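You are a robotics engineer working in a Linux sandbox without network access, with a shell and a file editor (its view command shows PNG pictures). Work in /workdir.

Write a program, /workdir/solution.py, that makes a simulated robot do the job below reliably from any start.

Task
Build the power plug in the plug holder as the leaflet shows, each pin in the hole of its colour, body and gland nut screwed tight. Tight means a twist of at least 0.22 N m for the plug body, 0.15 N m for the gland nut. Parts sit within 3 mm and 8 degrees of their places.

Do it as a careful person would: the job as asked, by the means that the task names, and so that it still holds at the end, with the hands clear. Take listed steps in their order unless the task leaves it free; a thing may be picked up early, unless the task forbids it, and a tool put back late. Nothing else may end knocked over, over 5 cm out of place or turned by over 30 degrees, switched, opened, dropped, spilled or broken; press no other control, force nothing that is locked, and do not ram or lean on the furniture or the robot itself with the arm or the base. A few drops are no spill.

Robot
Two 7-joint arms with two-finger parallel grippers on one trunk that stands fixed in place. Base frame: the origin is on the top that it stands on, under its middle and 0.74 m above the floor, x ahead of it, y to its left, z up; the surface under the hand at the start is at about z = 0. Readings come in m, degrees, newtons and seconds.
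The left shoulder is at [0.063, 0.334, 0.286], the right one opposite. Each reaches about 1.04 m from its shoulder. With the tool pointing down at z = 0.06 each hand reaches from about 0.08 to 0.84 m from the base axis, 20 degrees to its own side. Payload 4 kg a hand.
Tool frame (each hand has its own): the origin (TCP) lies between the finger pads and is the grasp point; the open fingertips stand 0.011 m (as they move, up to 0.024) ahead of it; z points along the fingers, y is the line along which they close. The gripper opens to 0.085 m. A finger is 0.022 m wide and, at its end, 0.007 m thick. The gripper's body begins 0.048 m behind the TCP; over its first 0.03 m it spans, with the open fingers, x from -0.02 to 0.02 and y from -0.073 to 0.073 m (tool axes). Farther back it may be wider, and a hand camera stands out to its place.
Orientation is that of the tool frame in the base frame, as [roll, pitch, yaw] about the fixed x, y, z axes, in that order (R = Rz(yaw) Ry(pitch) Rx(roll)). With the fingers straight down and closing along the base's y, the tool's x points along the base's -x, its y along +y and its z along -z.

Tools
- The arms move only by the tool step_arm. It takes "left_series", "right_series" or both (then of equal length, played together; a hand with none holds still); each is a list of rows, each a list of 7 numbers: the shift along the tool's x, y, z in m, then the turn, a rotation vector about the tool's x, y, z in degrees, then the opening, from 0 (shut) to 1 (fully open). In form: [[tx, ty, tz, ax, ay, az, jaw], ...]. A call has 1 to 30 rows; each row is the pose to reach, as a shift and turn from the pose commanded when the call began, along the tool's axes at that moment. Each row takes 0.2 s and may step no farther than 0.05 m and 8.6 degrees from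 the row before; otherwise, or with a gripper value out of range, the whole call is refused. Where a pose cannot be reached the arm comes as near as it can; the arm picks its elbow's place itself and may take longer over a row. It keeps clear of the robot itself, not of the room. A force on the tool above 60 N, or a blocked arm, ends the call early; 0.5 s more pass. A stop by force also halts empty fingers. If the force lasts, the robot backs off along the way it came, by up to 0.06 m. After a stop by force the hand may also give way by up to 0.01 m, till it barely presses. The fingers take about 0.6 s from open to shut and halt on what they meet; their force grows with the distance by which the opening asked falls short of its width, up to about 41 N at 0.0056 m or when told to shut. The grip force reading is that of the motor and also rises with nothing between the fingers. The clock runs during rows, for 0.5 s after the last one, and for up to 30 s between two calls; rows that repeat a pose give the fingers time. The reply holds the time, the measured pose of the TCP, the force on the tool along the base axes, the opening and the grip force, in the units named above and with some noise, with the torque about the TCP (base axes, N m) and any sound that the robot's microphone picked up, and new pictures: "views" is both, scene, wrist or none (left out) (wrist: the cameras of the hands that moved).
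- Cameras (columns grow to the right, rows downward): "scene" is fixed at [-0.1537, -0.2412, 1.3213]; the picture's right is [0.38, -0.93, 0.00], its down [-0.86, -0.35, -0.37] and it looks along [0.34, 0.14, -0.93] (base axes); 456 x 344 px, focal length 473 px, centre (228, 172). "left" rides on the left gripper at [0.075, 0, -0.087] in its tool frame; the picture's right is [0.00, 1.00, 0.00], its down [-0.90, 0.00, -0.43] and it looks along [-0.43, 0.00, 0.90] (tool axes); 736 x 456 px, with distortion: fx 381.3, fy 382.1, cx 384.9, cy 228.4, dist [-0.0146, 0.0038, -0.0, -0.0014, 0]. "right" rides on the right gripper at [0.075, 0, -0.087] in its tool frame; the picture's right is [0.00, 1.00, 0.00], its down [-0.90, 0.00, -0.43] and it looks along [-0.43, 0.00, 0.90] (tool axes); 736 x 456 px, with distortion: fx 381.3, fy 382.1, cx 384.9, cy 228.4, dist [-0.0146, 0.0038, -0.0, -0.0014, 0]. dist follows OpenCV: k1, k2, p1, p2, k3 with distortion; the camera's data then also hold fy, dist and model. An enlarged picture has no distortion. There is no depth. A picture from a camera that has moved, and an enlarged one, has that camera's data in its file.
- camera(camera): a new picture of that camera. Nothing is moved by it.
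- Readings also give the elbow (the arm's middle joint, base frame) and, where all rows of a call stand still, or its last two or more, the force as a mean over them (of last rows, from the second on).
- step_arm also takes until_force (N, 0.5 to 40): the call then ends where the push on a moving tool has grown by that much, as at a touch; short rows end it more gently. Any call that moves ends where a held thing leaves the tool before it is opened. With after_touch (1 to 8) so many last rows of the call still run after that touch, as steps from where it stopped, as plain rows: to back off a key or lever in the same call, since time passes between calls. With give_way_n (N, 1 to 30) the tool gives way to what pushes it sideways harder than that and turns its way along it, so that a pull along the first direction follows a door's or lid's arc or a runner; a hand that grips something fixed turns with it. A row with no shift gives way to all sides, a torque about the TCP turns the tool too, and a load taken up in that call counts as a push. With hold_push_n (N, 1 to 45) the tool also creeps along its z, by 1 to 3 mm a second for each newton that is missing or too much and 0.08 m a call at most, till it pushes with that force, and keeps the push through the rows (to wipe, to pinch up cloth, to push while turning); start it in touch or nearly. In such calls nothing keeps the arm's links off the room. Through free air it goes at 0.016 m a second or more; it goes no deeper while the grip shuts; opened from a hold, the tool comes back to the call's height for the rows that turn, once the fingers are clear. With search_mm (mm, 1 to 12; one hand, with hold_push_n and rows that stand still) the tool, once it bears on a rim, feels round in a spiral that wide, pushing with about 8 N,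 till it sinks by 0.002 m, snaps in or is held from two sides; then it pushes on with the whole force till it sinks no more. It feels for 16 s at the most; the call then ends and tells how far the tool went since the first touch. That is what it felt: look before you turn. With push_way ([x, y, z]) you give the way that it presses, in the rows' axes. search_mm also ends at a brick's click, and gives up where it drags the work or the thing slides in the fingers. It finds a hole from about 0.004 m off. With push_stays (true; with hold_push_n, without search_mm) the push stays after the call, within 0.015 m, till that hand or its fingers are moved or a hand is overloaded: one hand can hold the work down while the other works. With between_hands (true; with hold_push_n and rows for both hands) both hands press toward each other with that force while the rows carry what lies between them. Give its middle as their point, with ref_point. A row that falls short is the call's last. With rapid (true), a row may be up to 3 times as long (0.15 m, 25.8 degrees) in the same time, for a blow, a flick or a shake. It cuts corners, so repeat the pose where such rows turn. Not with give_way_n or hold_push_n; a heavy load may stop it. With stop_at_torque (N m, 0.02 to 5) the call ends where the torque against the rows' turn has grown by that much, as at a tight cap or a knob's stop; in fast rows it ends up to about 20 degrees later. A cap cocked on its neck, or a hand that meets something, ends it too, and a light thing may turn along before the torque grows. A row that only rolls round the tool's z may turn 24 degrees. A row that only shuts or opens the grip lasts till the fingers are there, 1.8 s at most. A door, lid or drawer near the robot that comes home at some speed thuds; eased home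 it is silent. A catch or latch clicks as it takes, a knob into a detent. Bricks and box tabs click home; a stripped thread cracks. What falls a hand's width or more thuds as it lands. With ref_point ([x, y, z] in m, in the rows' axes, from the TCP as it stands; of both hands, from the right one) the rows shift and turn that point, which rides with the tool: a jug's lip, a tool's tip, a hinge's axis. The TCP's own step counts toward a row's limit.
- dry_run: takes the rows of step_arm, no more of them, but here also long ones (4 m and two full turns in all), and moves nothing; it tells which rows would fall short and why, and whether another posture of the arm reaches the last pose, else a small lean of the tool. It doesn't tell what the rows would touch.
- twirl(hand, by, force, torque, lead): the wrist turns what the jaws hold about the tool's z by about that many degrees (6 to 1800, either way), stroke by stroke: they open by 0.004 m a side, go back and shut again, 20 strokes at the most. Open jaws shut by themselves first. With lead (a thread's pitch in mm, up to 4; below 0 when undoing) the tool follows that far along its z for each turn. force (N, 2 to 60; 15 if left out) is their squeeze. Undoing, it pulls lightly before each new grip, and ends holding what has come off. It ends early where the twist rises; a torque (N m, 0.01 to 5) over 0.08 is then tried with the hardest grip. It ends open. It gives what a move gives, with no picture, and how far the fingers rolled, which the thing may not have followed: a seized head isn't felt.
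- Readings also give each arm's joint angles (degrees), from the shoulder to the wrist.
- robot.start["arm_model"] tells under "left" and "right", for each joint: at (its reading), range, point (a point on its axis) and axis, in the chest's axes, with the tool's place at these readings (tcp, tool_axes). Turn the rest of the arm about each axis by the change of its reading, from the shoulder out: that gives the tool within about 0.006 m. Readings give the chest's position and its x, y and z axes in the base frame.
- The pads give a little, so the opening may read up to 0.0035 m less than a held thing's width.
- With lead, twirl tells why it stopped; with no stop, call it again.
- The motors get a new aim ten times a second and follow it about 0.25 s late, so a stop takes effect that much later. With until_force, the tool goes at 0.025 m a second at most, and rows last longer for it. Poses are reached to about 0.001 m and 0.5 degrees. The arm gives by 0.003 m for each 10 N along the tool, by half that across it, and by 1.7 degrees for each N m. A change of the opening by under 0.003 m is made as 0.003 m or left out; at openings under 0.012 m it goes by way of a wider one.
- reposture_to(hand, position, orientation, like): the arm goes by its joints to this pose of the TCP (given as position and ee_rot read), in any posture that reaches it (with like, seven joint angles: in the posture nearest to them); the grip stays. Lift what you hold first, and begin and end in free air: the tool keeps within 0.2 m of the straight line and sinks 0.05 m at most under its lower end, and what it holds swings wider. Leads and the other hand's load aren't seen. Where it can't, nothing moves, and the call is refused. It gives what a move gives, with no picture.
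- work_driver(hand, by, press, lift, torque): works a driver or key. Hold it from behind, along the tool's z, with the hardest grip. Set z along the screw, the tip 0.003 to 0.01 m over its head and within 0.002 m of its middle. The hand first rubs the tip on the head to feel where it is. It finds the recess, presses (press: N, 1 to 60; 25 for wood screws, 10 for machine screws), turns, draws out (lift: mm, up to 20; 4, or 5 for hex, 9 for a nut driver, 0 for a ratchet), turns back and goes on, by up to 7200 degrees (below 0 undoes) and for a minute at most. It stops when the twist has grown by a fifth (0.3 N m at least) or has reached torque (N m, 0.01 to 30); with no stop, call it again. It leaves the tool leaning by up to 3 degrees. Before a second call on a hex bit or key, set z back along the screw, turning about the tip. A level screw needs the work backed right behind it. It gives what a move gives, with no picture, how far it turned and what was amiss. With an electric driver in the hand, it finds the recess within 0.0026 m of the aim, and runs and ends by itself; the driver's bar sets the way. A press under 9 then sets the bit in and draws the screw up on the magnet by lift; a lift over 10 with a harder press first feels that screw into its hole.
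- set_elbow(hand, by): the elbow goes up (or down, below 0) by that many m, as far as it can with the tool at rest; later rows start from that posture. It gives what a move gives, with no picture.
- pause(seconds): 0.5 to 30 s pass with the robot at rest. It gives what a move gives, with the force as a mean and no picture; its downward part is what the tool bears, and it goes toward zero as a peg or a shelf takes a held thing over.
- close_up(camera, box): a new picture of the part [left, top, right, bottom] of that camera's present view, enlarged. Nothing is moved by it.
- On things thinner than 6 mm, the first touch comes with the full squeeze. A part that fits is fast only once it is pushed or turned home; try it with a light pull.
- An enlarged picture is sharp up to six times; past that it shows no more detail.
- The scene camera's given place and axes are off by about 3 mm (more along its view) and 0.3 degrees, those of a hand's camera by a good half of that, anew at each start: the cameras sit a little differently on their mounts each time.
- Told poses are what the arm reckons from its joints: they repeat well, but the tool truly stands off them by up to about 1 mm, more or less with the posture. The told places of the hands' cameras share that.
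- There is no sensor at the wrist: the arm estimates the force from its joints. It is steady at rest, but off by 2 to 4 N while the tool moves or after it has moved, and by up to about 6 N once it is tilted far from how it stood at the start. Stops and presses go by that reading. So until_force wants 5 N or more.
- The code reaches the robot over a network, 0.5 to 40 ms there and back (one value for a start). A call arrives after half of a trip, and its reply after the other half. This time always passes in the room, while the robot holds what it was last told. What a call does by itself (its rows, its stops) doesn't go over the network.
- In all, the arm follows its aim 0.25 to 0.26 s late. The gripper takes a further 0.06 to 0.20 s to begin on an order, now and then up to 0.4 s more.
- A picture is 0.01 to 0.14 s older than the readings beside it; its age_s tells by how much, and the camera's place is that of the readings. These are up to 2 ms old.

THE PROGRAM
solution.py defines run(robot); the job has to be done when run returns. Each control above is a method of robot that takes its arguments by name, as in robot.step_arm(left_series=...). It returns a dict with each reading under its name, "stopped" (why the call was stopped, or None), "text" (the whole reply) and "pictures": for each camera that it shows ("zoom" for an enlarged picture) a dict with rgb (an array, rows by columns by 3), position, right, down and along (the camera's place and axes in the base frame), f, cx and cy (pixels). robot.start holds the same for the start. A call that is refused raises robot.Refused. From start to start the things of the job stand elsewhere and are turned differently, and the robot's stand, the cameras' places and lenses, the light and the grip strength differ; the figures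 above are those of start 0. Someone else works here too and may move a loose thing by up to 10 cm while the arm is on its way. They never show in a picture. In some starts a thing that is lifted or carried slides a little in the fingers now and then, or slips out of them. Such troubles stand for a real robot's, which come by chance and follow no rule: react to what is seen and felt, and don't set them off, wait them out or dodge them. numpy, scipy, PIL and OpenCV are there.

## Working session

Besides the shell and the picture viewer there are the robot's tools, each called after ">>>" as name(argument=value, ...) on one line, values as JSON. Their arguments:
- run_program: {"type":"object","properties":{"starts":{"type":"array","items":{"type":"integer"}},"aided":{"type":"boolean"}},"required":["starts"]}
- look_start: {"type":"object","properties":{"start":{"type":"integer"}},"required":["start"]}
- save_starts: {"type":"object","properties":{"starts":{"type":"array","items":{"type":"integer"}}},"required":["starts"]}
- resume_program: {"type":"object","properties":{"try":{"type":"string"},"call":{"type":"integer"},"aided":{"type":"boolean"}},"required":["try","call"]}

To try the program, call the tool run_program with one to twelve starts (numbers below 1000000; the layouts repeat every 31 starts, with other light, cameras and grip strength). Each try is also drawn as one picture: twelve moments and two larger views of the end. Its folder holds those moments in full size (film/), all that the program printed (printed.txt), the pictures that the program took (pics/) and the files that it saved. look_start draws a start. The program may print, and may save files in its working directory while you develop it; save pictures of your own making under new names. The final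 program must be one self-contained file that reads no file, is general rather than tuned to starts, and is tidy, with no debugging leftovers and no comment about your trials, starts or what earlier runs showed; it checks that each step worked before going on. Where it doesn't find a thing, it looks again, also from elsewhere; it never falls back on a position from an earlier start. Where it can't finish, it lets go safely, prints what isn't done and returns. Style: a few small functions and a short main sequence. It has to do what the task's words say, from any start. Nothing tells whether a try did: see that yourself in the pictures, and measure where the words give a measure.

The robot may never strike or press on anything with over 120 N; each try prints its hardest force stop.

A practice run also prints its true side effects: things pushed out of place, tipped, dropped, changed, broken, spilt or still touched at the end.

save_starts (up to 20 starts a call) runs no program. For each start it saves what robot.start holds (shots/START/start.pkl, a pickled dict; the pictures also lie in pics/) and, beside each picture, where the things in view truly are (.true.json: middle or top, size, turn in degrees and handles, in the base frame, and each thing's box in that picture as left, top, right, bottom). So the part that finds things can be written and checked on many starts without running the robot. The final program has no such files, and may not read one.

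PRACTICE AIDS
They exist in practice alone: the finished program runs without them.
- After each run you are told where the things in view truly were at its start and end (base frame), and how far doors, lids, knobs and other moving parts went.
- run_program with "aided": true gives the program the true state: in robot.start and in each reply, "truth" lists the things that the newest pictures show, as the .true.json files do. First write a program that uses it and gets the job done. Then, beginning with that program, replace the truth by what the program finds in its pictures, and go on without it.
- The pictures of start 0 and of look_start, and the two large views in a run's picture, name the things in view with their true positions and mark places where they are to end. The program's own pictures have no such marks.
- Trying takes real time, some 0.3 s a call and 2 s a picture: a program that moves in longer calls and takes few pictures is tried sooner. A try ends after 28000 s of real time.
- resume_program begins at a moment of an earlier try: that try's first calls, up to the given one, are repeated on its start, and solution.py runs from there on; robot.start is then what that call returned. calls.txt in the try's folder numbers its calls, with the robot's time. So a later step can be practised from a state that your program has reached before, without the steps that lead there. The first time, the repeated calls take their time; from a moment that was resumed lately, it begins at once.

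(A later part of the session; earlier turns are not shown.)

```bash
cd /workdir && cat dev/hook.py dev/drop.py dev/exp.py dev/res.sh dev/off.py dev/ed.py dev/s.py
```

```text
# ======== development hooks
import time as _time, traceback as _tb, pickle as _pk
np.set_printoptions(suppress=True, linewidth=220, precision=2)
_LOG = open("log.txt", "w"); _S = dict(t=0, n=0, calls=0, tag="", truth={}, depth=0)
def _log(*a): _LOG.write(f"{_S['t']:6.1f} #{_S['calls']:<3} " + " ".join(str(x) for x in a) + "\n"); _LOG.flush()
def _six(p): return np.r_[p[:3, 3] * 1000, rotvec(p)].round(1)
_print = print
def print(*a): _log("PRINT", *a); _print(*a)
class _Spy:
    def __init__(s, r): s.r = r; s.start = r.start; s.Refused = r.Refused; _S["o"] = r.start
    def __getattr__(s, name):
        def f(**k):
            try: o = getattr(s.r, name)(**k)
            except s.r.Refused as e:
                h = k.get("hand")
                if name == "reposture_to": _log("REFUSED", h, "from", _S["o"][h + "_joint angles"], _S["o"][h + "_position"], "to", np.round(k["like"]).tolist(), np.round(k["position"], 3).tolist(), "other", np.round(_S["o"][{"left": "right", "right": "left"}[h] + "_joint angles"]).tolist())
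                raise
            if "left_position" in o: _S["o"] = o
            _S["calls"] += 1; _S["t"] = o.get("time", _S["t"])
            tr = o.get("truth") or []
            for t in (tr["things"] if isinstance(tr, dict) else tr): _S["truth"][t["name"]] = t
            h = k.get("hand") or ("left" if "left_series" in k else "right")
            if o.get("stopped") or name == "twirl": _log("  ", name, "STOP", (o["stopped"] or "").replace("the force on the tool changed by as much as was asked", "until_force").split("; the commanded")[0][:110], np.array(o[h + "_ft_force"]), "z", o[h + "_position"][2], [l for l in o["text"].split("\n") if "rolled" in l or "strokes" in l])
            for l in o.get("text", "").split("\n"):
                if l.startswith("sound"): _log("  ", l)
            return o
        return f
def _true(name):
    key = name.replace(" pin", " contact pin")
    t = [t for n, t in _S["truth"].items() if n.endswith(key)]
    return f"true {np.array(t[0]['centre']) * 1000} yaw {wrap(t[0]['yaw'] - 90):.0f} tilt {t[0]['tilt']}" if t else ""
_fit = fit
def fit(view, pieces, pivot, spread, hiding=()):
    score, motion = _fit(view, pieces, pivot, spread, hiding)
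    _S.setdefault("fits", []).append((score, view, [(s, motion @ p) for s, p in pieces], hiding, _six(inv(pivot) @ motion @ pivot)))
    return score, motion
def _draw(name):
    fits = _S.pop("fits", []); out = []
    for view in {id(f[1]): f[1] for f in fits}.values():
        mine = [f for f in fits if f[1] is view]; f = max(mine, key=lambda f: f[0])
        im = view.rgb[:, :, ::-1].copy()
        for u in view.pixels(visible_edges(view, f[2], f[3]).mean(1)): cv2.circle(im, tuple(np.int32(u * 8)), 6, (255, 255, 0), -1, cv2.LINE_AA, 3)
        _S["n"] += 1; cv2.imwrite(f"o{_S['n']:03d}_{name.replace(' ', '_')}.jpg", im[::-1, ::-1], [1, 85])
        out.append(f"o{_S['n']} {[round(float(m[0]), 2) for m in mine]} {f[4]}")
    return " | ".join(out)
def _wrap(cls, name, tell):
    old = getattr(cls, name)
    def new(self, *a, **k):
        t0 = _time.process_time()
        try: r = old(self, *a, **k)
        except Trouble as e:
            _log(name, "TROUBLE", e, _draw(name)); raise
        _log(name, *tell(self, r, *a), f"[{_time.process_time() - t0:.1f}s]"); return r
    setattr(cls, name, new)
def _way(w): return f"{w.hand.side} lean {lean_of(w.poses[0]):.0f} yaw {np.degrees(np.arctan2(w.poses[0][1,1], w.poses[0][0,1])) - 90:.0f} cost {w.cost:.2f} at {w.poses[0][:3,3]*1000}"
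_wrap(Job, "search", lambda j, r, things, *a: [len(r), *(f"{t.name} {(t.centre*1000).round()} tilt {tilt(t.pose):.0f};" if t.pose is not None else t.name + " NONE" for t in things), _true(things[0].name) if things else "", _draw("glance")[:0], [(h.mount[:3,3]*1000-[75,0,-87.3]).round(1).tolist() for h in j.hands]])
_wrap(Job, "read_rack", lambda j, r: [_draw("rack"), [(p.name[:5], round(p.pose[1, 3] * 1000)) for p in j.parts if p.is_pin]])
_wrap(Job, "plan", lambda j, w, p: [p.name, w and _way(w)])
_wrap(Job, "sight", lambda j, r, h, p, *a: [p.name, r, _draw("sight_" + p.name), (p.centre * 1000).round(1), f"yaw {heading(p.pose):.1f} tilt {tilt(p.pose):.0f}", _true(p.name)])
_wrap(Job, "sight_held", lambda j, r, h, p: [p.name, _draw("held_" + p.name), _way(h.way), h.opening])
_wrap(Job, "sight_stack", lambda j, r, *a: [_draw("stack")])
def _absent(j, p, r):
    if not r or p is j.parts[-1] or (p.thread and not p.tight): return ""
    n = j.parts[j.parts.index(p) + 1]; f = _S["fits"][-1]; keep = list(_S["fits"])
    sc = measure(f[1], n.shape, [n.place], [1, 1, 3, 1, 1, 0.01], list(f[3]) + [(p.shape, p.pose)])[0]; _S["fits"] = keep
    def tint(q, pose, hid):
        px = f[1].pixels(visible_edges(f[1], [(q.shape, pose)], hid)[:, 0]); m = cv2.dilate(f[1].masks[q.colour], np.ones((9, 9)))
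        return sample(m, px).mean() if len(px) else -1
    return f"tint {tint(p, p.pose, f[3]):.2f} absent {n.name[:5]} {sc:.2f} tint {tint(n, n.place, list(f[3]) + [(p.shape, p.pose)]):.2f}"
_wrap(Job, "check", lambda j, r, p, *a: [p.name, r, _absent(j, p, r), _draw("check_" + p.name), _six(inv(p.place) @ p.pose), _true(p.name)])
_wrap(Job, "press_home", lambda j, r, p: [r, _draw("press")[:0], _say(next(h for h in j.hands if not h.parked), "ring") if _S["truth"] else ""])
_wrap(Job, "draw", lambda j, r, p: [p.name, "from", (p.last_seen * 1000).round(), _way(next(h for h in j.hands if not h.parked).way)])
for _n in ("insert", "set_down", "unhook", "screw"): _wrap(Job, _n, lambda j, r, *a, _n=_n: [_draw(_n)])
_let_go = Hand.let_go
def _lg(h, o): _log("   let_go", h.held.name, "part at", _six(inv(h.held.place) @ h.pose @ inv(h.grasp)), np.array(h.reading("ft_force"))); _let_go(h, o)
Hand.let_go = _lg
_travel = Hand.travel
def _tv(h, way, *a):
    t0, c0 = _S["t"], _S.get("follows", 0)
    try: _travel(h, way, *a)
    finally: _log("   travel", h.side, "JOINTS" if _S.get("follows", 0) > c0 else "glide", h.held.name if h.held else "", f"{_S['t'] - t0:.1f}s", np.degrees(h.posture).round(), "off", np.degrees(h.posture - way.posture).round()[[0, 2, 4, 6]])
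Hand.travel = _tv
_route = Hand.route
def _rt(h, goal):
    if goal is not h.PARKED: _S["follows"] = _S.get("follows", 0) + 1
    return _route(h, goal)
Hand.route = _rt
_move = Hand.move
def _mv(h, *g, **k):
    r = _move(h, *g, **k)
    if not r and not h.reply["stopped"]: _log("SHORT", _six(inv(g[-1]) @ h.pose), h.reply["text"][:200].replace("\n", " "))
    return r
Hand.move = _mv
_feel = Hand.feel_in
def _fl(h, w):
    p = h.pose; _feel(h, w); _log("   FEEL", (h.pose - p)[:3, 3] * 1000, [l for l in h.reply["text"].split("\n") if not l.startswith(("left_", "right_", "time", "chest"))][:3])
Hand.feel_in = _fl
_run = run
def run(robot):
    try: _run(_Spy(robot))
    except Exception: _log(_tb.format_exc()); raise
    _log("END", _time.process_time())
import os as _os
def _dump(job):
    _os.makedirs("st", exist_ok=True)
    keep = lambda o, names: {n: getattr(o, n) for n in names if hasattr(o, n)}
    _pk.dump(dict(things={t.name: keep(t, ("pose", "last_seen", "fell", "upset", "verified", "on_plug", "tight")) for t in job.bench.things}, stack=[t.name for t in job.stack],
                  bench=keep(job.bench, ("floor", "seen", "mat", "pallor")),
                  hands=[{**keep(h, ("aim", "jaw", "mount", "mount_score", "parked", "grasp")), "held": h.held and h.held.name} for h in job.hands],
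                  start={k: v for k, v in job.hands[0].robot.start.items() if k in ("arm_model", "chest position")},
                  pictures={s: {**p, "rgb": np.zeros(p["rgb"].shape[:2], bool)[:, :, None]} for s, p in job.hands[0].robot.start["pictures"].items()}),
             _gz.open(f"st/{_S['calls']}.pkl", "wb"))
import gzip as _gz
def _before(name):
    old = getattr(Job, name)
    def new(self, *a, **k):
        _dump(self); _log("STATE", name, *[x.name for x in a if hasattr(x, "name")]); return old(self, *a, **k)
    setattr(Job, name, new)
for _n in ("build_in", "unhook", "find_again", "draw"): _before(_n)
def _restore(robot, path):
    d = _pk.load(_gz.open("/workdir/runs/" + path)); spy = _Spy(robot); spy.start = {**robot.start, **d["start"], "pictures": d["pictures"]}
    job = Job(spy); by = {t.name: t for t in job.bench.things}
    for n, v in d["things"].items(): vars(by[n]).update(v)
    job.stack = [by[n] for n in d["stack"]]; vars(job.bench).update(d["bench"]); job.bench.chart()
    for h, v in zip(job.hands, d["hands"]): vars(h).update(v); h.held = by.get(v["held"])
    return job, by
def _say(hand, *names):
    hand.robot.camera(camera=hand.side)
    return " | ".join(n + " " + _true(n)[5:] for n in names)

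# ======== practice only: let go of a part in mid-carry, to exercise the recovery
_D = dict(plan=None, carried=0)
_step0 = Hand.step
def _step(h, poses, **o):
    if _D["plan"] is None:
        rng = np.random.default_rng(int(abs(sum(h.robot.start["right_joint angles"])) * 1000) + int(h.robot.start["pictures"]["scene"]["rgb"].sum()) + SEED)
        _D["plan"] = {t.name: rng.uniform(0.04, 0.26) for t in h.bench.things if rng.random() < (P_PIN if "pin" in t.name else P_OTHER)}
    if not h.held: _D["carried"] = 0
    elif not o and h.held.name in _D["plan"]:
        run_ = _D["carried"] + np.cumsum(np.linalg.norm(np.diff(np.array([h.aim, *poses])[:, :3, 3], axis=0), axis=1)); _D["carried"] = run_[-1]
        k = int(np.searchsorted(run_, _D["plan"][h.held.name]))
        if k < len(poses):
            del _D["plan"][h.held.name]; poses = poses[:k + 2]; part = h.held
            rows = [[*c[:3, 3], *rotvec(c), min(1, (part.width + 0.012) / 0.085) if i >= k - 1 else 0] for i, c in enumerate(inv(h.aim) @ poses)]
            h.aim = poses[-1]; _log("DROP", part.name, (poses[k][:3, 3] * 1000).round())
            h.robot.step_arm(views="none", **{f"{h.side}_series": rows}); h.robot.pause(seconds=2)
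            return h.call("pause", seconds=0.5)
    return _step0(h, poses, **o)
Hand.step = _step
_bi = Job.build_in
def _bi2(j, part):
    try: _bi(j, part)
    except Trouble:
        _log("LOST", part.name, _true(part.name))
        if not part.is_pin: raise
        for h in j.hands:
            if h.held: j.set_down(h, part)
Job.build_in = _bi2
def print(*a): _log("PRINT", *a)
SEED, P_PIN, P_OTHER = 3, 0.4, 0.6
# usage: res.sh run call [last part]
cd /workdir; cat > dev/x_res.py <<F

def run(robot):
    job, by = _restore(robot, "$1/st/$2.pkl")
    try:
        for part in job.parts[len(job.stack) - 1:]:
            job.build_in(part)
            if part.name == "$3": break
    except Trouble as t: print("Not done", t)
    job.withdraw(); _log("END")
F
sh dev/build.sh dev/hook.py dev/x_res.py
import sys, gzip, pickle; sys.path.insert(0, '/workdir/dev')
from full import *
np.set_printoptions(suppress=True, linewidth=200, precision=2)
class R:
    class Refused(Exception): pass
def restore(run, call):
    d = pickle.load(gzip.open(f'/workdir/runs/{run}/st/{call}.pkl')); r = R()
    r.start = {**pickle.load(open(f'/workdir/shots/{int(run.split("start")[1]) % 31}/start.pkl', 'rb')), **d["start"]}
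    job = Job(r); by = {t.name: t for t in job.bench.things}
    for n, v in d["things"].items(): vars(by[n]).update(v)
    job.stack = [by[n] for n in d["stack"]]; vars(job.bench).update(d["bench"]); job.bench.chart()
    for h, v in zip(job.hands, d["hands"]): vars(h).update(v); h.held = by.get(v["held"])
    return job, by
def say(w): return w and f"{w.hand.side} lean {lean_of(w.poses[0]):.0f} yaw {yaw_of(w.poses[0]):.0f} cost {w.cost:.2f} at {w.poses[0][:3,3]*1000}"
import json, glob, os
def pics(run, a, b):
    out = []
    for f in sorted(glob.glob(f'/workdir/runs/{run}/pics/*t.png'), key=lambda f: int(os.path.basename(f).split('_')[0])):
        if a <= int(os.path.basename(f).split('_')[0]) <= b:
            j = json.load(open(f[:-3] + 'json')); j['rgb'] = cv2.imread(f)[:, :, ::-1]
            out.append(View(j, frame(j['position'], Rotation.from_matrix(np.array([j['right'], j['down'], j['along']]).T).as_matrix())))
    return out
def sub(path, old, new):
    path = '/workdir/' + path
    s = open(path).read(); assert s.count(old) == 1, (path, old, s.count(old)); open(path, 'w').write(s.replace(old, new))
def between(path, start, end, new):
    path = '/workdir/' + path
    s = open(path).read(); assert s.count(start) == 1, (path, start, s.count(start)); a = s.index(start); b = s.index(end, a + len(start)); open(path, 'w').write(s[:a] + new + s[b:])
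J, H, F, R, V, S, G = (f'src/{n}.py' for n in ('7_job', '6_hand', '5_finding', '4_room', '3_vision', '2_shapes', '1_geometry'))
import sys,glob,re
for d in sorted(sum((glob.glob(f'runs/{a}*') for a in sys.argv[1:]),[])):
    L=open(d+'/log.txt').read().split('\n'); print('==',d, next((l.split()[0] for l in L if ' END' in l),'NO END'))
    last=None
    for l in L:
        if re.search(r'PRINT|DROP|LOST| draw |set_down|press_home False|REFUSED|SHORT|FEEL|JOINTS \w|Traceback|Error|check (?!ring).* False|sight .* False|sound',l) or ('STOP' in l and 'until_force' not in l and 'twirl' not in l):
            key=l[12:]
            if key!=last: print(l[:200])
            last=key
```

```bash
cd /workdir && grep -n "carrier" runs/060_start93/log.txt | cut -c1-330 | head -30; ls runs/060_start93/ | head -60 | tr '\n' ' '
```

```text
6:  50.8 #28  search 5 holder [241. 124.  17.] tilt 0; rack [ 230. -210.   18.] tilt 0; body [318. 336.  29.] tilt 90; shell [261.   6.  32.] tilt 0; nut [ 101. -140.   17.] tilt 0; carrier [107. 142.  15.] tilt 0; grommet [ 403. -171.   12.] tilt 0; cage [ 449. -342.   12.] tilt 0; retainer [408. 107.   6.] tilt 0; ring [107.  
51: 206.2 #93  STATE build_in carrier
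52: 206.2 #93  plan carrier right lean 0 yaw 53 cost 0.17 at [107.5  142.04  42.69] [0.2s]
54: 212.0 #96  sight carrier True o25 [0.81, 0.91, 0.82, 0.81] [-0.   0.   0.2  0.   0.   0. ] [109.2 140.4  14.5] yaw 80.6 tilt 0 true [109. 142.  15.] yaw 81 tilt 0 [0.9s]
55: 212.0 #96  plan carrier right lean 0 yaw -129 cost 0.22 at [109.3  140.5   42.16] [0.3s]
57: 219.8 #100 sight carrier True o26 [0.9, 0.9, 0.8, 0.8] [-0.4  0.   0.2 -0.1 -0.2 -0.1] [109.2 140.1  14.7] yaw 80.5 tilt 0 true [109. 142.  15.] yaw 81 tilt 0 [0.9s]
58: 222.7 #103 sight carrier True o27 [0.88] [ 0.1  0.1 -0.  -0.1 -0.1 -0. ] [109.1 140.2  14.6] yaw 80.5 tilt 0 true [109. 142.  15.] yaw 81 tilt 0 [0.1s]
59: 227.8 #107 DROP carrier [297. 156. 136.]
61: 234.5 #110 PRINT Trying again: the carrier slipped out of the fingers.
62: 234.5 #110 STATE find_again carrier
64: 241.8 #114 search 1 carrier [356. 283.  15.] tilt 0; true [355. 283.  15.] yaw -6 tilt 180  [[-1.0, -0.7, -0.5], [-0.3, -2.7, -3.6]] [0.9s]
65: 241.8 #114 plan carrier right lean 0 yaw -26 cost 0.22 at [356.45 282.85  42.69] [0.4s]
67: 250.5 #117 sight carrier True o29 [0.46, 0.62, 0.45, 0.62, 0.2, 0.18, 0.21, 0.13, 0.18, 0.19, 0.26, 0.2, 0.24, 0.19, 0.21, 0.17, 0.19, 0.21, 0.2, 0.23, 0.14, 0.18, 0.21, 0.17, 0.17, 0.19, 0.22, 0.2, 0.27, 0.44, 0.3, 0.27, 0.23, 0.42, 0.21, 0.34, 0.22, 0.29, 0.24, 0.31, 0.3, 0.27, 0.28, 0.41, 0.46, 0.45, 0.91, 0.76, 0.79] [ 0
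68: 250.5 #117 plan carrier right lean 30 yaw -216 cost 0.21 at [360.32 280.3   38.29] [4.8s]
70: 266.6 #121 sight carrier True o30 [0.94, 0.41, 0.43, 0.62, 0.12, 0.15, 0.17, 0.48, 0.19, 0.19, 0.19, 0.16, 0.16, 0.24, 0.29, 0.16, 0.12, 0.15, 0.17, 0.21, 0.21, 0.43, 0.16, 0.14, 0.14, 0.21, 0.21, 0.19, 0.81, 0.32, 0.36, 0.25, 0.67, 0.31, 0.82, 0.27, 0.49, 0.22, 0.81, 0.28, 0.48, 0.5, 0.49, 0.43, 0.5, 0.51, 0.94, 0.82, 0.78]
71: 272.6 #124 sight carrier True o31 [0.93] [ 0.3 -0.1 -0.1  0.1 -0.1 -0.1] [355.7 283.1  14.4] yaw 30.0 tilt 180 true [355. 283.  15.] yaw -6 tilt 180 [0.1s]
72: 282.4 #129    travel right glide carrier 4.0s [  73.   76.   21.   51.    9.  108. -148.] off [ 0.  0. -0.  0.]
74: 285.5 #130    let_go carrier part at [-96.9 130.  -30.8 -81.   47.   45.8] [ 3.5 -0.5  0. ]
76: 288.1 #132 plan carrier left lean 30 yaw 90 cost 0.30 at [340.   -35.78  38.74] [7.2s]
78: 310.8 #139 sight carrier True o32 [0.44, 0.67, 0.21, 0.25, 0.12, 0.18, 0.22, 0.19, 0.18, 0.55, 0.61, 0.62, 0.18, 0.18, 0.2, 0.18, 0.21, 0.48, 0.16, 0.15, 0.17, 0.19, 0.46, 0.21, 0.21, 0.19, 0.14, 0.24, 0.35, 0.51, 0.88, 0.69, 0.89, 0.7, 0.47, 0.36, 0.47, 0.6, 0.37, 0.6, 0.89, 0.79, 0.78, 0.2, 0.21, 0.21, 0.25, 0.25, 0.23] [-
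79: 317.2 #142 sight carrier True o33 [0.47] [-0.1 -0.1 -0.1  0.8  0.8 -0. ] [344.7 -18.5  22.4] yaw -119.9 tilt 91 true [344. -19.  22.] yaw -89 tilt 90 [0.1s]
81: 323.6 #146 PRINT Trying again: the carrier slipped out of the fingers.
82: 323.6 #146 STATE find_again carrier
84: 331.5 #150 search 1 carrier [368. -33.  23.] tilt 90; true [366. -32.  23.] yaw 92 tilt 90  [[-1.0, -0.7, -0.5], [-0.3, -2.7, -3.6]] [0.9s]
85: 331.5 #150 plan carrier left lean 30 yaw -268 cost 0.25 at [368.42 -48.46  38.78] [8.0s]
87: 348.6 #153 sight carrier True o35 [0.37, 0.52, 0.27, 0.18, 0.14, 0.2, 0.24, 0.16, 0.17, 0.29, 0.51, 0.54, 0.21, 0.17, 0.18, 0.15, 0.16, 0.21, 0.17, 0.16, 0.21, 0.2, 0.37, 0.36, 0.19, 0.2, 0.15, 0.33, 0.22, 0.31, 0.21, 0.29, 0.25, 0.29, 0.24, 0.27, 0.26, 0.19, 0.24, 0.34, 0.6, 0.63, 0.6, 0.23, 0.23, 0.2, 0.27, 0.28, 0.26] [ 0
88: 348.6 #153 plan carrier right lean 30 yaw -88 cost 0.31 at [366.35 -16.97  38.03] [7.4s]
90: 374.9 #161 sight carrier True o36 [0.34, 0.35, 0.19, 0.21, 0.12, 0.46, 0.15, 0.13, 0.16, 0.25, 0.31, 0.36, 0.18, 0.15, 0.16, 0.26, 0.2, 0.16, 0.13, 0.15, 0.18, 0.34, 0.38, 0.3, 0.21, 0.18, 0.13, 0.2, 0.16, 0.3, 0.26, 0.3, 0.31, 0.35, 0.22, 0.3, 0.33, 0.35, 0.28, 0.29, 0.51, 0.52, 0.51, 0.2, 0.2, 0.18, 0.28, 0.27, 0.28] [ 0.2
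91: 374.9 #161 plan carrier right lean 0 yaw -178 cost 0.21 at [385.66 -36.88  40.18] [7.7s]
93: 391.1 #164 sight carrier True o37 [0.21, 0.25, 0.19, 0.19, 0.56, 0.5, 0.13, 0.14, 0.16, 0.59, 0.45, 0.32, 0.18, 0.13, 0.15, 0.19, 0.27, 0.24, 0.16, 0.14, 0.18, 0.44, 0.54, 0.6, 0.16, 0.15, 0.14, 0.27, 0.21, 0.24, 0.3, 0.28, 0.53, 0.27, 0.22, 0.23, 0.18, 0.2, 0.2, 0.25, 0.66, 0.64, 0.67, 0.21, 0.22, 0.25, 0.18, 0.15, 0.16] [ 
calls.txt film film.png log.txt o001_glance.jpg o002_glance.jpg o003_glance.jpg o004_glance.jpg o005_glance.jpg o006_glance.jpg o007_glance.jpg o008_rack.jpg o009_sight_shell.jpg o010_sight_shell.jpg o011_sight_shell.jpg o012_glance.jpg o013_sight_shell.jpg o014_sight_shell.jpg o015_sight_shell.jpg o016_sight_shell.jpg o017_sight_shell.jpg o018_sight_shell.jpg o019_sight_shell.jpg o020_held_shell.jpg o021_stack.jpg o022_insert.jpg o023_stack.jpg o024_check_shell.jpg o025_sight_carrier.jpg o026_sight_carrier.jpg o027_sight_carrier.jpg o028_glance.jpg o029_sight_carrier.jpg o030_sight_carrier.jpg o031_sight_carrier.jpg o032_sight_carrier.jpg o033_sight_carrier.jpg o034_glance.jpg o035_sight_carrier.jpg o036_sight_carrier.jpg o037_sight_carrier.jpg o038_sight_carrier.jpg o039_sight_carrier.jpg o040_sight_carrier.jpg o041_sight_carrier.jpg o042_sight_carrier.jpg o043_sight_carrier.jpg o044_sight_carrier.jpg o045_sight_carrier.jpg o046_sight_carrier.jpg o047_sight_carrier.jpg o048_sight_carrier.jpg o049_sight_carrier.jpg o050_sight_carrier.jpg o051_sight_carrier.jpg o052_sight_carrier.jpg o053_sight_carrier.jpg o054_sight_carrier.jpg o055_sight_carrier.jpg o056_sight_carrier.jpg 
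```

```bash
cd /workdir && cat dev/t21.py dev/t22.py dev/m.py
```

```text
from off import *
import re
def zoom(f):
    j = json.load(open(f[:-3] + 'json')); j['rgb'] = cv2.imread(f)[:, :, ::-1]
    return View(j, frame(j['position'], Rotation.from_matrix(np.array([j['right'], j['down'], j['along']]).T).as_matrix()))
def data():
    for d in sorted(glob.glob('/workdir/runs/05[0-5]_start*')):
        L = open(d + '/log.txt').read().split('\n'); zs = sorted(glob.glob(d + '/pics/*zoom.png'), key=lambda f: int(os.path.basename(f).split('_')[0]))
        if not any('read_rack' in l for l in L): continue
        k = next(l for l in L if 'read_rack' in l).count('|') + 1
        for l in L:
            if 'sight shell' in l:
                m = re.search(r'True .* \[([^\[]*)\] yaw (\S+) tilt 0 true .* yaw (\S+) tilt 0', l)
                if m and l.count(',') >= 3: yield d[14:], zs[k], frame(np.array([*map(float, m[1].split()[:2]), 0]) / 1000) @ turn("z", float(m[3]))
                k += 1
            elif 'sight_held' in l: break
if __name__ == "__main__":
    out = []
    for name, f, pose in data():
        v = zoom(f); s, pose = measure(v, SHELL, [pose], [4, 4, 1, 0.3, 0.3, 0.01]); eye = carry(inv(pose), v.eye); b = np.degrees(np.arctan2(eye[1], eye[0]))
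        out.append((name, f, pose, s, b))
    pickle.dump(out, open('shells.pkl', 'wb')); print(len(out), np.round([o[3] for o in out], 2), np.round([o[4] for o in out]))
    ims = []
    for name, f, pose, s, b in sorted(out, key=lambda o: abs(o[4]))[:48:8]:
        v = zoom(f); im = cv2.resize(v.rgb[:, :, ::-1], None, fx=1, fy=1).copy()
        for u in v.pixels(carry(pose, np.array([(x, y, z) for x in (29, 34) for y in (-7, 7) for z in (0, 10, 20)]) / 1000)): cv2.circle(im, tuple(np.int32(u * 8)), 10, (255, 255, 0), -1, cv2.LINE_AA, 3)
        c = np.int32(v.pixels(carry(pose, (0.03, 0, 0.01)))); im = np.pad(im, ((150, 150), (150, 150), (0, 0)))[c[1] + 50:c[1] + 250, c[0] + 50:c[0] + 250]
        ims.append(cv2.resize(im, None, fx=2.4, fy=2.4, interpolation=cv2.INTER_CUBIC)[::-1, ::-1])
    cv2.imwrite('a.png', np.vstack([np.hstack(ims[:3]), np.hstack(ims[3:])]))
from t21 import *
D = pickle.load(open('shells.pkl', 'rb')); V = [zoom(d[1]) for d in D]
def lug(x, y, a, b): return [mirrored((28.2, y, b), (x, y, b), (x, 0, b)), mirrored((x, y, b), (x, y, a), (x, 0, a))]
class Only:
    def __init__(s, e): s.e = np.concatenate(e) / 1000
    def edges(s, eye): return s.e
    def holds(s, p): return SHELL.holds(p)
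def q(par):
    o = Only(lug(*par)); out = []
    for v, d in zip(V, D):
        if abs(d[4]) < 100:
            e = visible_edges(v, [(o, d[2])])
            if len(e): c = v.contrast(e, np.array([0.]))[:, 0]; out.append(np.mean(c / (c + 0.01)))
    return np.mean(out)
par = np.array([33, 7, 1, 21.])
for it in range(2):
    for i, st in enumerate((0.15, 0.15, 0.5, 0.5)):
        c = [par + np.eye(4)[i] * st * k for k in range(-3, 4)]; s = [q(p) for p in c]; par = c[np.argmax(s)]
    print(par, max(s))
base = SHELL.fixed
for label_, fixed in (("old", base), ("lug", np.concatenate([base, *lug(*par)]))):
    SHELL.fixed = fixed; errs = []; first = []
    for v, d in zip(V, D):
        _, p = measure(v, SHELL, [d[2] @ turn("z", 100)], [4, 4, 1, 0.3, 0.3, 8])
        c = likely_spins(v, SHELL, p, []); s, p = measure(v, SHELL, c, [1, 1, 1, 0.3, 0.3, 4])
        errs.append(heading(inv(d[2]) @ p)); first.append(heading(inv(d[2]) @ c[0]))
    errs, first = np.array(errs), np.array(first); print(label_, [(round(D[i][4]), round(errs[i])) for i in np.flatnonzero(abs(errs) > 5)], "sd", errs[abs(errs) < 5].std(), "first", [(round(D[i][4]), round(first[i])) for i in np.flatnonzero(abs(first) > 7)])
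import sys,cv2,numpy as np
out,cols,w=sys.argv[1],int(sys.argv[2]),int(sys.argv[3])
ims=[]
for f in sys.argv[4:]:
    im=cv2.imread(f); h=int(w*454/736)
    s=min(w/im.shape[1],h/im.shape[0]); im=cv2.resize(im,None,fx=s,fy=s,interpolation=cv2.INTER_AREA)
    c=np.zeros((h,w,3),np.uint8); c[:min(h,im.shape[0]),:min(w,im.shape[1])]=im[:h,:w]
    cv2.putText(c,f.split('/')[-1][:-4],(5,16),0,0.5,(255,255,0),1); ims.append(c)
while len(ims)%cols: ims.append(np.zeros_like(ims[0]))
cv2.imwrite(out,np.vstack([np.hstack(ims[i:i+cols]) for i in range(0,len(ims),cols)]))
```

```bash
cd /workdir && python3 dev/m.py dev/a.png 3 480 runs/060_start93/o03[2-7]_*.jpg runs/060_start93/o03[89]_*.jpg runs/060_start93/o040_*.jpg
```

```text
(no output)
```

View /workdir/dev/a.png

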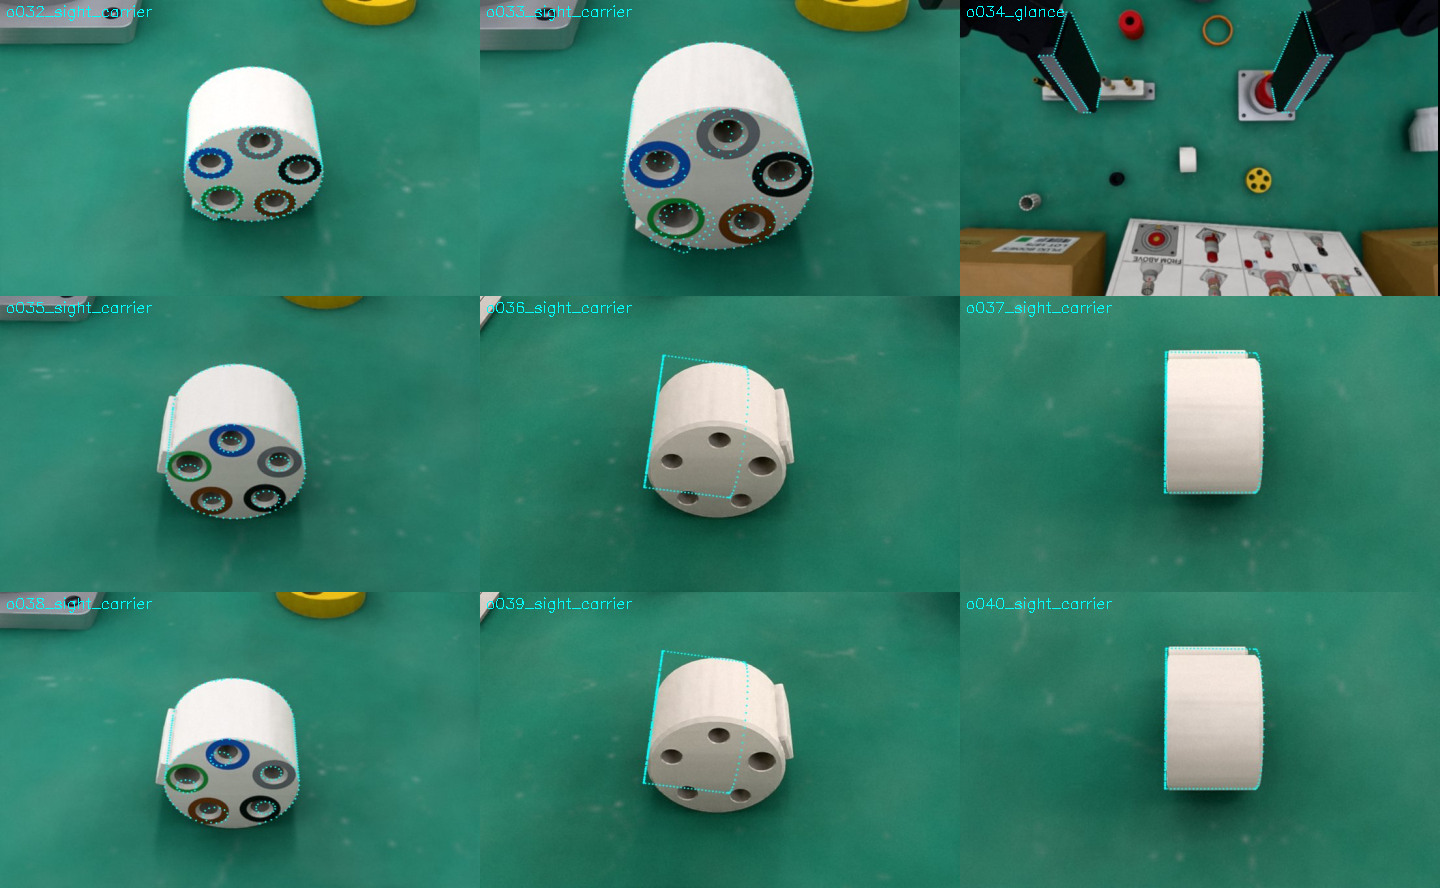

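```bash
cd /workdir && grep -n "sight shell\|plan shell" runs/060_start94/log.txt | cut -c1-200 | head -24; grep -h "sight shell" runs/060_start9[2356789]/log.txt | cut -c1-200 | head -30; cd dev && time python3 t22.py
```

```text
10:  73.0 #32  plan shell left lean 15 yaw -122 cost 0.26 at [343.92 406.42  53.26] [0.9s]
12:  80.6 #35  sight shell True o9 [0.62, 0.75, 0.64, 0.65] [ 0.1 -0.  -0.1  0.1  0.   1.1] [341.6 409.4  31.3] yaw -102.8 tilt 0 true [341. 408.  32.] yaw -103 tilt 0 [1.5s]
13:  80.6 #35  plan shell left lean -15 yaw -28 cost 0.16 at [340.   410.21  52.56] [0.5s]
15:  87.5 #38  sight shell True o10 [0.59, 0.59, 0.5, 0.52] [-0.7  0.5  0.5  0.4 -0.1  0.4] [342.2 410.   31.8] yaw -102.4 tilt 1 true [341. 408.  32.] yaw -103 tilt 0 [1.4s]
16:  90.9 #41  sight shell True o11 [0.58] [ 0.1  0.1  0.  -0.2  0.1 -0.2] [342.3 409.9  31.9] yaw -102.7 tilt 0 true [341. 408.  32.] yaw -103 tilt 0 [0.1s]
23: 109.8 #52  plan shell right lean -15 yaw -49 cost 0.27 at [301.78 368.53  53.26] [0.6s]
25: 125.0 #59  sight shell True o13 [0.51, 0.34, 0.51, 0.35, 0.2, 0.24, 0.24, 0.22, 0.23, 0.24, 0.18, 0.2, 0.19, 0.19, 0.21, 0.18, 0.2, 0.2, 0.18, 0.22, 0.21, 0.21, 0.17, 0.19, 0.2, 0.17, 0.14, 0.2, 0
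26: 125.0 #59  plan shell right lean -15 yaw -157 cost 0.14 at [304.46 368.3   53.56] [0.7s]
28: 137.1 #62  sight shell True o14 [0.44, 0.35, 0.48, 0.3, 0.18, 0.2, 0.22, 0.2, 0.18, 0.2, 0.26, 0.24, 0.2, 0.17, 0.21, 0.17, 0.21, 0.2, 0.22, 0.2, 0.24, 0.19, 0.2, 0.22, 0.21, 0.21, 0.18, 0.2, 0.43
29: 137.1 #62  plan shell right lean -16 yaw -64 cost 0.12 at [301.45 369.87  53.08] [0.7s]
31: 148.9 #65  sight shell True o15 [0.51, 0.3, 0.52, 0.35, 0.2, 0.22, 0.24, 0.15, 0.2, 0.17, 0.2, 0.21, 0.2, 0.19, 0.19, 0.17, 0.2, 0.24, 0.19, 0.2, 0.21, 0.22, 0.2, 0.21, 0.21, 0.22, 0.21, 0.19, 0.4
32: 148.9 #65  plan shell right lean -15 yaw -46 cost 0.04 at [301.51 369.08  53.03] [0.6s]
34: 158.4 #68  sight shell True o16 [0.5, 0.35, 0.47, 0.35, 0.19, 0.21, 0.23, 0.2, 0.23, 0.25, 0.18, 0.2, 0.17, 0.21, 0.21, 0.21, 0.2, 0.17, 0.2, 0.19, 0.19, 0.18, 0.19, 0.21, 0.16, 0.21, 0.18, 0.19, 
35: 158.4 #68  plan shell right lean -16 yaw -152 cost 0.16 at [304.49 368.55  53.64] [0.6s]
37: 170.1 #71  sight shell True o17 [0.52, 0.33, 0.47, 0.27, 0.21, 0.19, 0.18, 0.22, 0.2, 0.17, 0.22, 0.21, 0.2, 0.22, 0.21, 0.21, 0.19, 0.19, 0.19, 0.19, 0.21, 0.18, 0.21, 0.25, 0.23, 0.21, 0.19, 0.2
38: 170.1 #71  plan shell right lean -14 yaw -82 cost 0.18 at [302.18 369.95  53.02] [0.6s]
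40: 180.9 #74  sight shell True o18 [0.41, 0.32, 0.55, 0.3, 0.21, 0.22, 0.25, 0.2, 0.18, 0.21, 0.21, 0.22, 0.21, 0.17, 0.21, 0.2, 0.18, 0.24, 0.18, 0.15, 0.19, 0.16, 0.18, 0.2, 0.19, 0.2, 0.19, 0.2, 0
41: 180.9 #74  plan shell right lean -14 yaw -50 cost 0.06 at [301.51 369.3   53.33] [0.6s]
43: 190.4 #77  sight shell True o19 [0.5, 0.38, 0.49, 0.32, 0.21, 0.24, 0.24, 0.24, 0.22, 0.16, 0.17, 0.19, 0.21, 0.21, 0.21, 0.16, 0.2, 0.18, 0.18, 0.23, 0.22, 0.21, 0.18, 0.18, 0.19, 0.19, 0.15, 0.1
44: 190.4 #77  plan shell right lean -16 yaw -159 cost 0.13 at [304.65 368.43  53.36] [0.6s]
46: 202.7 #80  sight shell True o20 [0.51, 0.35, 0.47, 0.37, 0.2, 0.21, 0.21, 0.19, 0.19, 0.2, 0.27, 0.19, 0.19, 0.18, 0.24, 0.22, 0.18, 0.19, 0.2, 0.23, 0.21, 0.2, 0.24, 0.22, 0.22, 0.19, 0.21, 0.18,
47: 202.7 #80  plan shell right lean -15 yaw -68 cost 0.14 at [301.48 370.09  53.34] [0.7s]
49: 214.8 #83  sight shell True o21 [0.51, 0.35, 0.51, 0.31, 0.22, 0.25, 0.23, 0.21, 0.19, 0.19, 0.22, 0.19, 0.19, 0.15, 0.19, 0.16, 0.19, 0.24, 0.19, 0.23, 0.17, 0.18, 0.21, 0.22, 0.15, 0.21, 0.22, 0
50: 214.8 #83  plan shell right lean -15 yaw -147 cost 0.09 at [304.12 368.54  53.69] [0.7s]
  83.1 #38  sight shell True o9 [0.61, 0.63, 0.54, 0.54] [-0.  0. -0.  0.  0.  0.] [126.9 221.7  31.5] yaw 5.3 tilt 0 true [129. 222.  32.] yaw 6 tilt 0 [1.4s]
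  86.8 #41  sight shell True o10 [0.65, 0.65, 0.55, 0.57] [ 0.1 -0.1  0.1 -0.   0.   0.1] [127.  221.6  31.7] yaw 5.4 tilt 0 true [129. 222.  32.] yaw 6 tilt 0 [1.5s]
  90.2 #44  sight shell True o11 [0.68] [-0.1 -0.1  0.   0.  -0.   0.1] [126.9 221.5  31.7] yaw 5.5 tilt 0 true [129. 222.  32.] yaw 6 tilt 0 [0.1s]
 118.1 #59  sight shell True o13 [0.55, 0.38, 0.58, 0.39, 0.26, 0.21, 0.21, 0.25, 0.26, 0.2, 0.2, 0.19, 0.25, 0.2, 0.17, 0.18, 0.18, 0.16, 0.17, 0.19, 0.16, 0.18, 0.2, 0.19, 0.2, 0.19, 0.25, 0.2, 0.38
 135.6 #63  sight shell True o14 [0.56, 0.35, 0.47, 0.3, 0.2, 0.15, 0.18, 0.2, 0.17, 0.2, 0.21, 0.24, 0.24, 0.2, 0.23, 0.21, 0.26, 0.25, 0.25, 0.22, 0.22, 0.27, 0.25, 0.21, 0.19, 0.25, 0.25, 0.21, 0.3
 144.7 #66  sight shell True o15 [0.59] [ 0.1 -0.  -0.3 -0.1  0.1  0.2] [195.7 195.5  31.5] yaw 37.8 tilt 0 true [197. 197.  32.] yaw 38 tilt 0 [0.1s]
  91.0 #38  sight shell True o9 [0.54, 0.6, 0.56, 0.56] [ 0.  -0.1 -0.2 -0.  -0.  -1.7] [262.5   3.2  31.2] yaw 78.8 tilt 0 true [262.   5.  32.] yaw 79 tilt 0 [1.6s]
 100.1 #42  sight shell True o10 [0.58, 0.59, 0.52, 0.52] [-0.  -0.   0.1  0.   0.  -0. ] [261.8   2.6  31.5] yaw 79.2 tilt 0 true [262.   5.  32.] yaw 79 tilt 0 [1.6s]
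 103.8 #45  sight shell True o11 [0.61] [ 0.1  0.4 -0.2 -0.1  0.1  0.1] [261.4   2.7  31.4] yaw 79.2 tilt 0 true [262.   5.  32.] yaw 79 tilt 0 [0.1s]
 126.0 #59  sight shell True o13 [0.44, 0.33, 0.44, 0.41, 0.18, 0.18, 0.19, 0.23, 0.25, 0.21, 0.19, 0.22, 0.23, 0.26, 0.26, 0.23, 0.22, 0.22, 0.23, 0.23, 0.23, 0.2, 0.23, 0.25, 0.21, 0.18, 0.19, 0.15,
 135.8 #62  sight shell True o14 [0.55, 0.4, 0.44, 0.44, 0.17, 0.18, 0.17, 0.17, 0.2, 0.21, 0.21, 0.27, 0.27, 0.21, 0.26, 0.28, 0.22, 0.21, 0.25, 0.21, 0.22, 0.21, 0.25, 0.22, 0.26, 0.18, 0.18, 0.19, 
 147.2 #65  sight shell True o15 [0.49, 0.34, 0.5, 0.31, 0.18, 0.24, 0.19, 0.19, 0.19, 0.21, 0.2, 0.16, 0.19, 0.24, 0.2, 0.18, 0.25, 0.27, 0.19, 0.24, 0.24, 0.2, 0.26, 0.3, 0.22, 0.25, 0.26, 0.26, 0.3
 158.2 #68  sight shell True o16 [0.55, 0.36, 0.43, 0.44, 0.19, 0.19, 0.16, 0.17, 0.19, 0.26, 0.2, 0.24, 0.22, 0.24, 0.29, 0.26, 0.24, 0.2, 0.27, 0.23, 0.22, 0.2, 0.21, 0.24, 0.26, 0.18, 0.18, 0.18, 0
 169.1 #71  sight shell True o17 [0.49, 0.32, 0.49, 0.34, 0.2, 0.25, 0.21, 0.17, 0.18, 0.2, 0.17, 0.17, 0.18, 0.22, 0.19, 0.21, 0.25, 0.22, 0.25, 0.21, 0.25, 0.22, 0.26, 0.26, 0.23, 0.23, 0.24, 0.26, 
 178.3 #74  sight shell True o18 [0.56, 0.29, 0.3, 0.33, 0.18, 0.18, 0.17, 0.17, 0.21, 0.21, 0.2, 0.15, 0.26, 0.25, 0.2, 0.19, 0.2, 0.25, 0.23, 0.24, 0.21, 0.25, 0.24, 0.23, 0.21, 0.19, 0.25, 0.18, 0.
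 186.7 #77  sight shell True o19 [0.5] [-0.1 -0.1  0.   0.1  0.   0.2] [231.4 -11.2  31.7] yaw 126.4 tilt 0 true [230.  -9.  32.] yaw 127 tilt 0 [0.1s]
 102.7 #42  sight shell True o9 [0.5, 0.63, 0.55, 0.53] [ 0.   0.  -0.2  0.1 -0.1  0.8] [250.4  17.5  31.5] yaw -94.5 tilt 0 true [249.  16.  32.] yaw -94 tilt 0 [1.5s]
 106.6 #45  sight shell True o10 [0.62, 0.64, 0.57, 0.54] [-0.  0. -0.  0.  0.  0.] [250.5  17.7  31.3] yaw -94.1 tilt 0 true [249.  16.  32.] yaw -94 tilt 0 [1.6s]
 110.1 #48  sight shell True o11 [0.67] [ 0.   0.1  0.4 -0.1  0.   0.2] [250.6  17.7  31.7] yaw -93.9 tilt 0 true [249.  16.  32.] yaw -94 tilt 0 [0.1s]
  83.7 #38  sight shell True o9 [0.51, 0.58, 0.52, 0.49] [-0.   0.  -0.3 -0.   0.   0.7] [253.4 224.2  32.1] yaw -140.4 tilt 0 true [251. 223.  32.] yaw -140 tilt 0 [1.5s]
  88.1 #41  sight shell True o10 [0.58, 0.58, 0.53, 0.53] [-0.  -0.7 -0.  -0.  -0.1  0.3] [253.  224.8  32.1] yaw -140.1 tilt 0 true [251. 223.  32.] yaw -140 tilt 0 [1.5s]
  91.5 #44  sight shell True o11 [0.59] [ 0.2  0.2  0.2 -0.   0.  -0.1] [253.  224.5  32.3] yaw -140.2 tilt 0 true [251. 223.  32.] yaw -140 tilt 0 [0.1s]
  91.4 #41  sight shell True o9 [0.45, 0.57, 0.51, 0.49] [-0.   0.1 -0.1  0.1  0.1  3.3] [205.2 133.1  31.2] yaw 133.8 tilt 0 true [205. 136.  32.] yaw 134 tilt 0 [1.5s]
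  96.3 #44  sight shell True o10 [0.56, 0.56, 0.52, 0.53] [ 1.1 -0.5  0.2 -0.1 -0.3 -0.2] [204.9 134.3  31.5] yaw 133.6 tilt 0 true [205. 136.  32.] yaw 134 tilt 0 [1.5s]
  99.7 #47  sight shell True o11 [0.6] [ 0.   0.  -0.1  0.  -0.   0.1] [204.8 134.3  31.4] yaw 133.7 tilt 0 true [205. 136.  32.] yaw 134 tilt 0 [0.1s]
  90.8 #41  sight shell True o9 [0.44, 0.57, 0.51, 0.49] [-0.   0.  -0.1  0.   0.   1. ] [338.  109.8  31.4] yaw -173.9 tilt 0 true [337. 110.  32.] yaw -174 tilt 0 [1.6s]
  95.0 #44  sight shell True o10 [0.55, 0.55, 0.49, 0.51] [ 0. -0. -0. -0.  0. -0.] [337.9 110.2  31.3] yaw -174.3 tilt 0 true [337. 110.  32.] yaw -174 tilt 0 [1.6s]
  98.5 #47  sight shell True o11 [0.6] [-0.1  0.  -0.2 -0.   0.1 -0. ] [338.  110.3  31.2] yaw -174.3 tilt 0 true [337. 110.  32.] yaw -174 tilt 0 [0.1s]
  85.8 #38  sight shell True o9 [0.55, 0.67, 0.57, 0.59] [-0.   0.1 -0.1  0.1 -0.1 -1.5] [297.4 229.4  31.1] yaw -168.6 tilt 0 true [295. 230.  32.] yaw -169 tilt 0 [1.5s]
  95.3 #41  sight shell True o10 [0.67, 0.69, 0.57, 0.58] [ 0.  -0.  -0.  -0.1 -0.  -0. ] [295.7 230.7  30.8] yaw -169.0 tilt 0 true [295. 230.  32.] yaw -169 tilt 0 [1.6s]
[33.    6.55  1.   20.  ] 0.7405526289014219
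[33.   6.7  1.  20. ] 0.7409600298972946
old [(120, -156), (121, -155)] sd 0.4807937576361788 first [(122, 32), (103, 7), (120, -158), (-99, -26), (122, 33), (120, 31), (120, 31), (121, -158), (133, 32)]
lug [(103, 24), (133, 29), (-135, -30), (121, -155), (136, 30), (125, -129), (120, -132), (-125, -20), (120, -132), (120, -134), (121, -155), (-143, -34), (-135, -30)] sd 0.5478933246051606 first [(132, 30), (121, 37), (122, -153), (103, 7), (115, -160), (120, -136), (133, 32), (-135, -33), (121, -155), (136, -140), (125, -153), (120, -158), (-99, -26), (-150, -66), (122, 40), (119, 29), (139, 55), (127, -149), (141, 56), (135, 31), (135, 31), (134, 30), (-125, -40), (-135, -32), (121, -156), (120, -155), (120, -158), (121, -158), (-143, -61), (-135, -54), (133, 32), (-104, -20), (125, -151), (105, 8), (146, -130)]
real	4m3.956s
user	3m57.992s
sys	0m1.675s
```

```bash
cd /workdir && rm -rf dev/src_v5 && cp -r src dev/src_v5 && grep -n "#3[5-9][0-9]\|#4[0-9][0-9]" runs/060_start92/log.txt | grep -v travel | cut -c1-60,200-420 | head -5; grep -n "body" runs/060_start92/log.txt | sed -E 's/o[0-9]+ \[[^]]*\]//' | cut -c1-210 | sed -n 2,45p
```

```text
192: 566.2 #352 unhook  [1.4s]
194: 568.2 #355 sight_stack o92 [0.63] [-0.5  0.3 -0.1 -0.2 
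195: 568.2 #356 check ring False  o93 [0.59, 0.75, 0.71, 0.6 [1.7s]
196: 568.2 #356 STATE unhook ring
198: 575.0 #359 sight_stack o94 [0.61] [ 0.1 -1.  -0.1  0.1 
202: 590.1 #369 check ring True tint 0.86 absent body 0.26 tint 0.33  [-0.   0.1  1.7 -2.1 -1.3  0. ] [ 0.1 -0.1  1.7 -2.1 -1.3  0. ] true [289.  75.  67.] yaw -5 tilt 10 [1.7s]
206: 601.6 #376 STATE build_in body
207: 601.6 #376 plan body None [0.0s]
210: 606.8 #380 plan body None [0.1s]
212: 609.9 #383 sight body True  [-0.1  3.5 -0.6  0.9 -0.3 -0. ] [361.5 102.5  29.6] yaw 96.7 tilt 90 true [362. 102.  29.] yaw 97 tilt 90 [0.1s]
213: 609.9 #383 STATE draw body
216: 632.6 #391 draw body from [362. 102.  30.] right lean 0 yaw -180 cost -4.67 at [336.82 238.76  82.71] [7.2s]
217: 632.6 #391 STATE find_again body
220: 643.7 #398 search 2 body [362. 110.  29.] tilt 90; true [361. 112.  29.] yaw 28 tilt 108  [[0.9, 0.6, -6.2], [-0.3, -0.6, 1.4]] [2.8s]
221: 643.7 #398 plan body None [0.1s]
223: 654.1 #402 sight body True  [-1.1  0.6  1.7  1.9  3.4  0. ] [361.3 111.5  29.8] yaw 99.7 tilt 108 true [361. 112.  29.] yaw 28 tilt 108 [1.9s]
224: 654.1 #402 STATE draw body
227: 680.0 #410 draw body from [361. 111.  30.] right lean 0 yaw -210 cost -4.71 at [336.73 248.4   93.85] [7.8s]
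228: 680.0 #410 STATE find_again body
231: 690.6 #417 search 2 body [362. 111.  29.] tilt 90; true [361. 112.  29.] yaw 27 tilt 108  [[0.9, 0.6, -6.2], [-0.6, -0.6, 1.9]] [2.4s]
232: 690.6 #417 plan body None [0.1s]
234: 700.4 #421 sight body True  [-0.6  0.4  1.4  2.1  3.4  0. ] [361.4 112.2  29.4] yaw 99.5 tilt 108 true [361. 112.  29.] yaw 27 tilt 108 [1.9s]
235: 700.4 #421 STATE draw body
238: 726.2 #429 draw body from [361. 112.  29.] right lean 0 yaw -210 cost -4.71 at [336.77 249.06  93.43] [7.7s]
239: 726.2 #429 STATE find_again body
242: 737.1 #436 search 2 body [363. 110.  29.] tilt 90; true [361. 112.  29.] yaw 27 tilt 108  [[0.9, 0.6, -6.2], [-0.6, -0.6, 1.9]] [2.7s]
243: 737.1 #436 plan body None [0.1s]
245: 747.6 #440 sight body True  [-0.6  1.4  2.1  2.   3.4  0. ] [361.3 112.3  29.3] yaw 99.5 tilt 108 true [361. 112.  29.] yaw 27 tilt 108 [2.0s]
246: 747.6 #440 STATE draw body
249: 773.2 #448 draw body from [361. 112.  29.] right lean 0 yaw -210 cost -4.71 at [336.66 249.24  93.33] [7.7s]
250: 773.2 #448 STATE find_again body
253: 784.0 #455 search 2 body [363. 112.  29.] tilt 90; true [361. 113.  29.] yaw 27 tilt 108  [[0.9, 0.6, -6.2], [-0.6, -0.6, 1.9]] [2.5s]
254: 784.0 #455 plan body None [0.2s]
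256: 794.1 #459 sight body True  [-0.3  1.3  0.7  2.1  3.4  0. ] [361.2 112.4  29.3] yaw 99.5 tilt 108 true [361. 113.  29.] yaw 27 tilt 108 [1.8s]
257: 794.1 #459 STATE draw body
260: 819.4 #467 draw body from [361. 112.  29.] right lean 0 yaw -210 cost -4.71 at [336.57 249.31  93.36] [7.3s]
261: 819.4 #467 STATE find_again body
264: 830.1 #474 search 2 body [363. 111.  29.] tilt 90; true [361. 113.  29.] yaw 27 tilt 108  [[0.9, 0.6, -6.2], [-0.6, -0.6, 1.9]] [2.3s]
265: 830.1 #474 plan body None [0.2s]
267: 840.0 #478 sight body True  [-0.6  1.1  1.6  2.1  3.4  0. ] [361.3 112.7  29.3] yaw 99.5 tilt 108 true [361. 113.  29.] yaw 27 tilt 108 [1.8s]
268: 840.0 #478 STATE draw body
271: 865.1 #486 draw body from [361. 113.  29.] right lean 0 yaw -210 cost -4.71 at [336.71 249.62  93.42] [7.3s]
272: 865.1 #486 STATE find_again body
275: 875.9 #493 search 2 body [362. 111.  29.] tilt 90; true [361. 113.  29.] yaw 26 tilt 108  [[0.9, 0.6, -6.2], [-0.6, -0.6, 1.9]] [2.1s]
276: 875.9 #493 plan body None [0.2s]
278: 885.5 #497 sight body True  [-0.4  1.   1.9  2.1  3.4  0. ] [361.1 112.8  29.1] yaw 99.4 tilt 108 true [361. 113.  29.] yaw 26 tilt 108 [1.8s]
279: 885.5 #497 STATE draw body
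282: 909.9 #505 draw body from [361. 113.  29.] right lean 0 yaw -210 cost -4.71 at [336.48 249.73  93.16] [6.7s]
283: 909.9 #505 STATE find_again body
```

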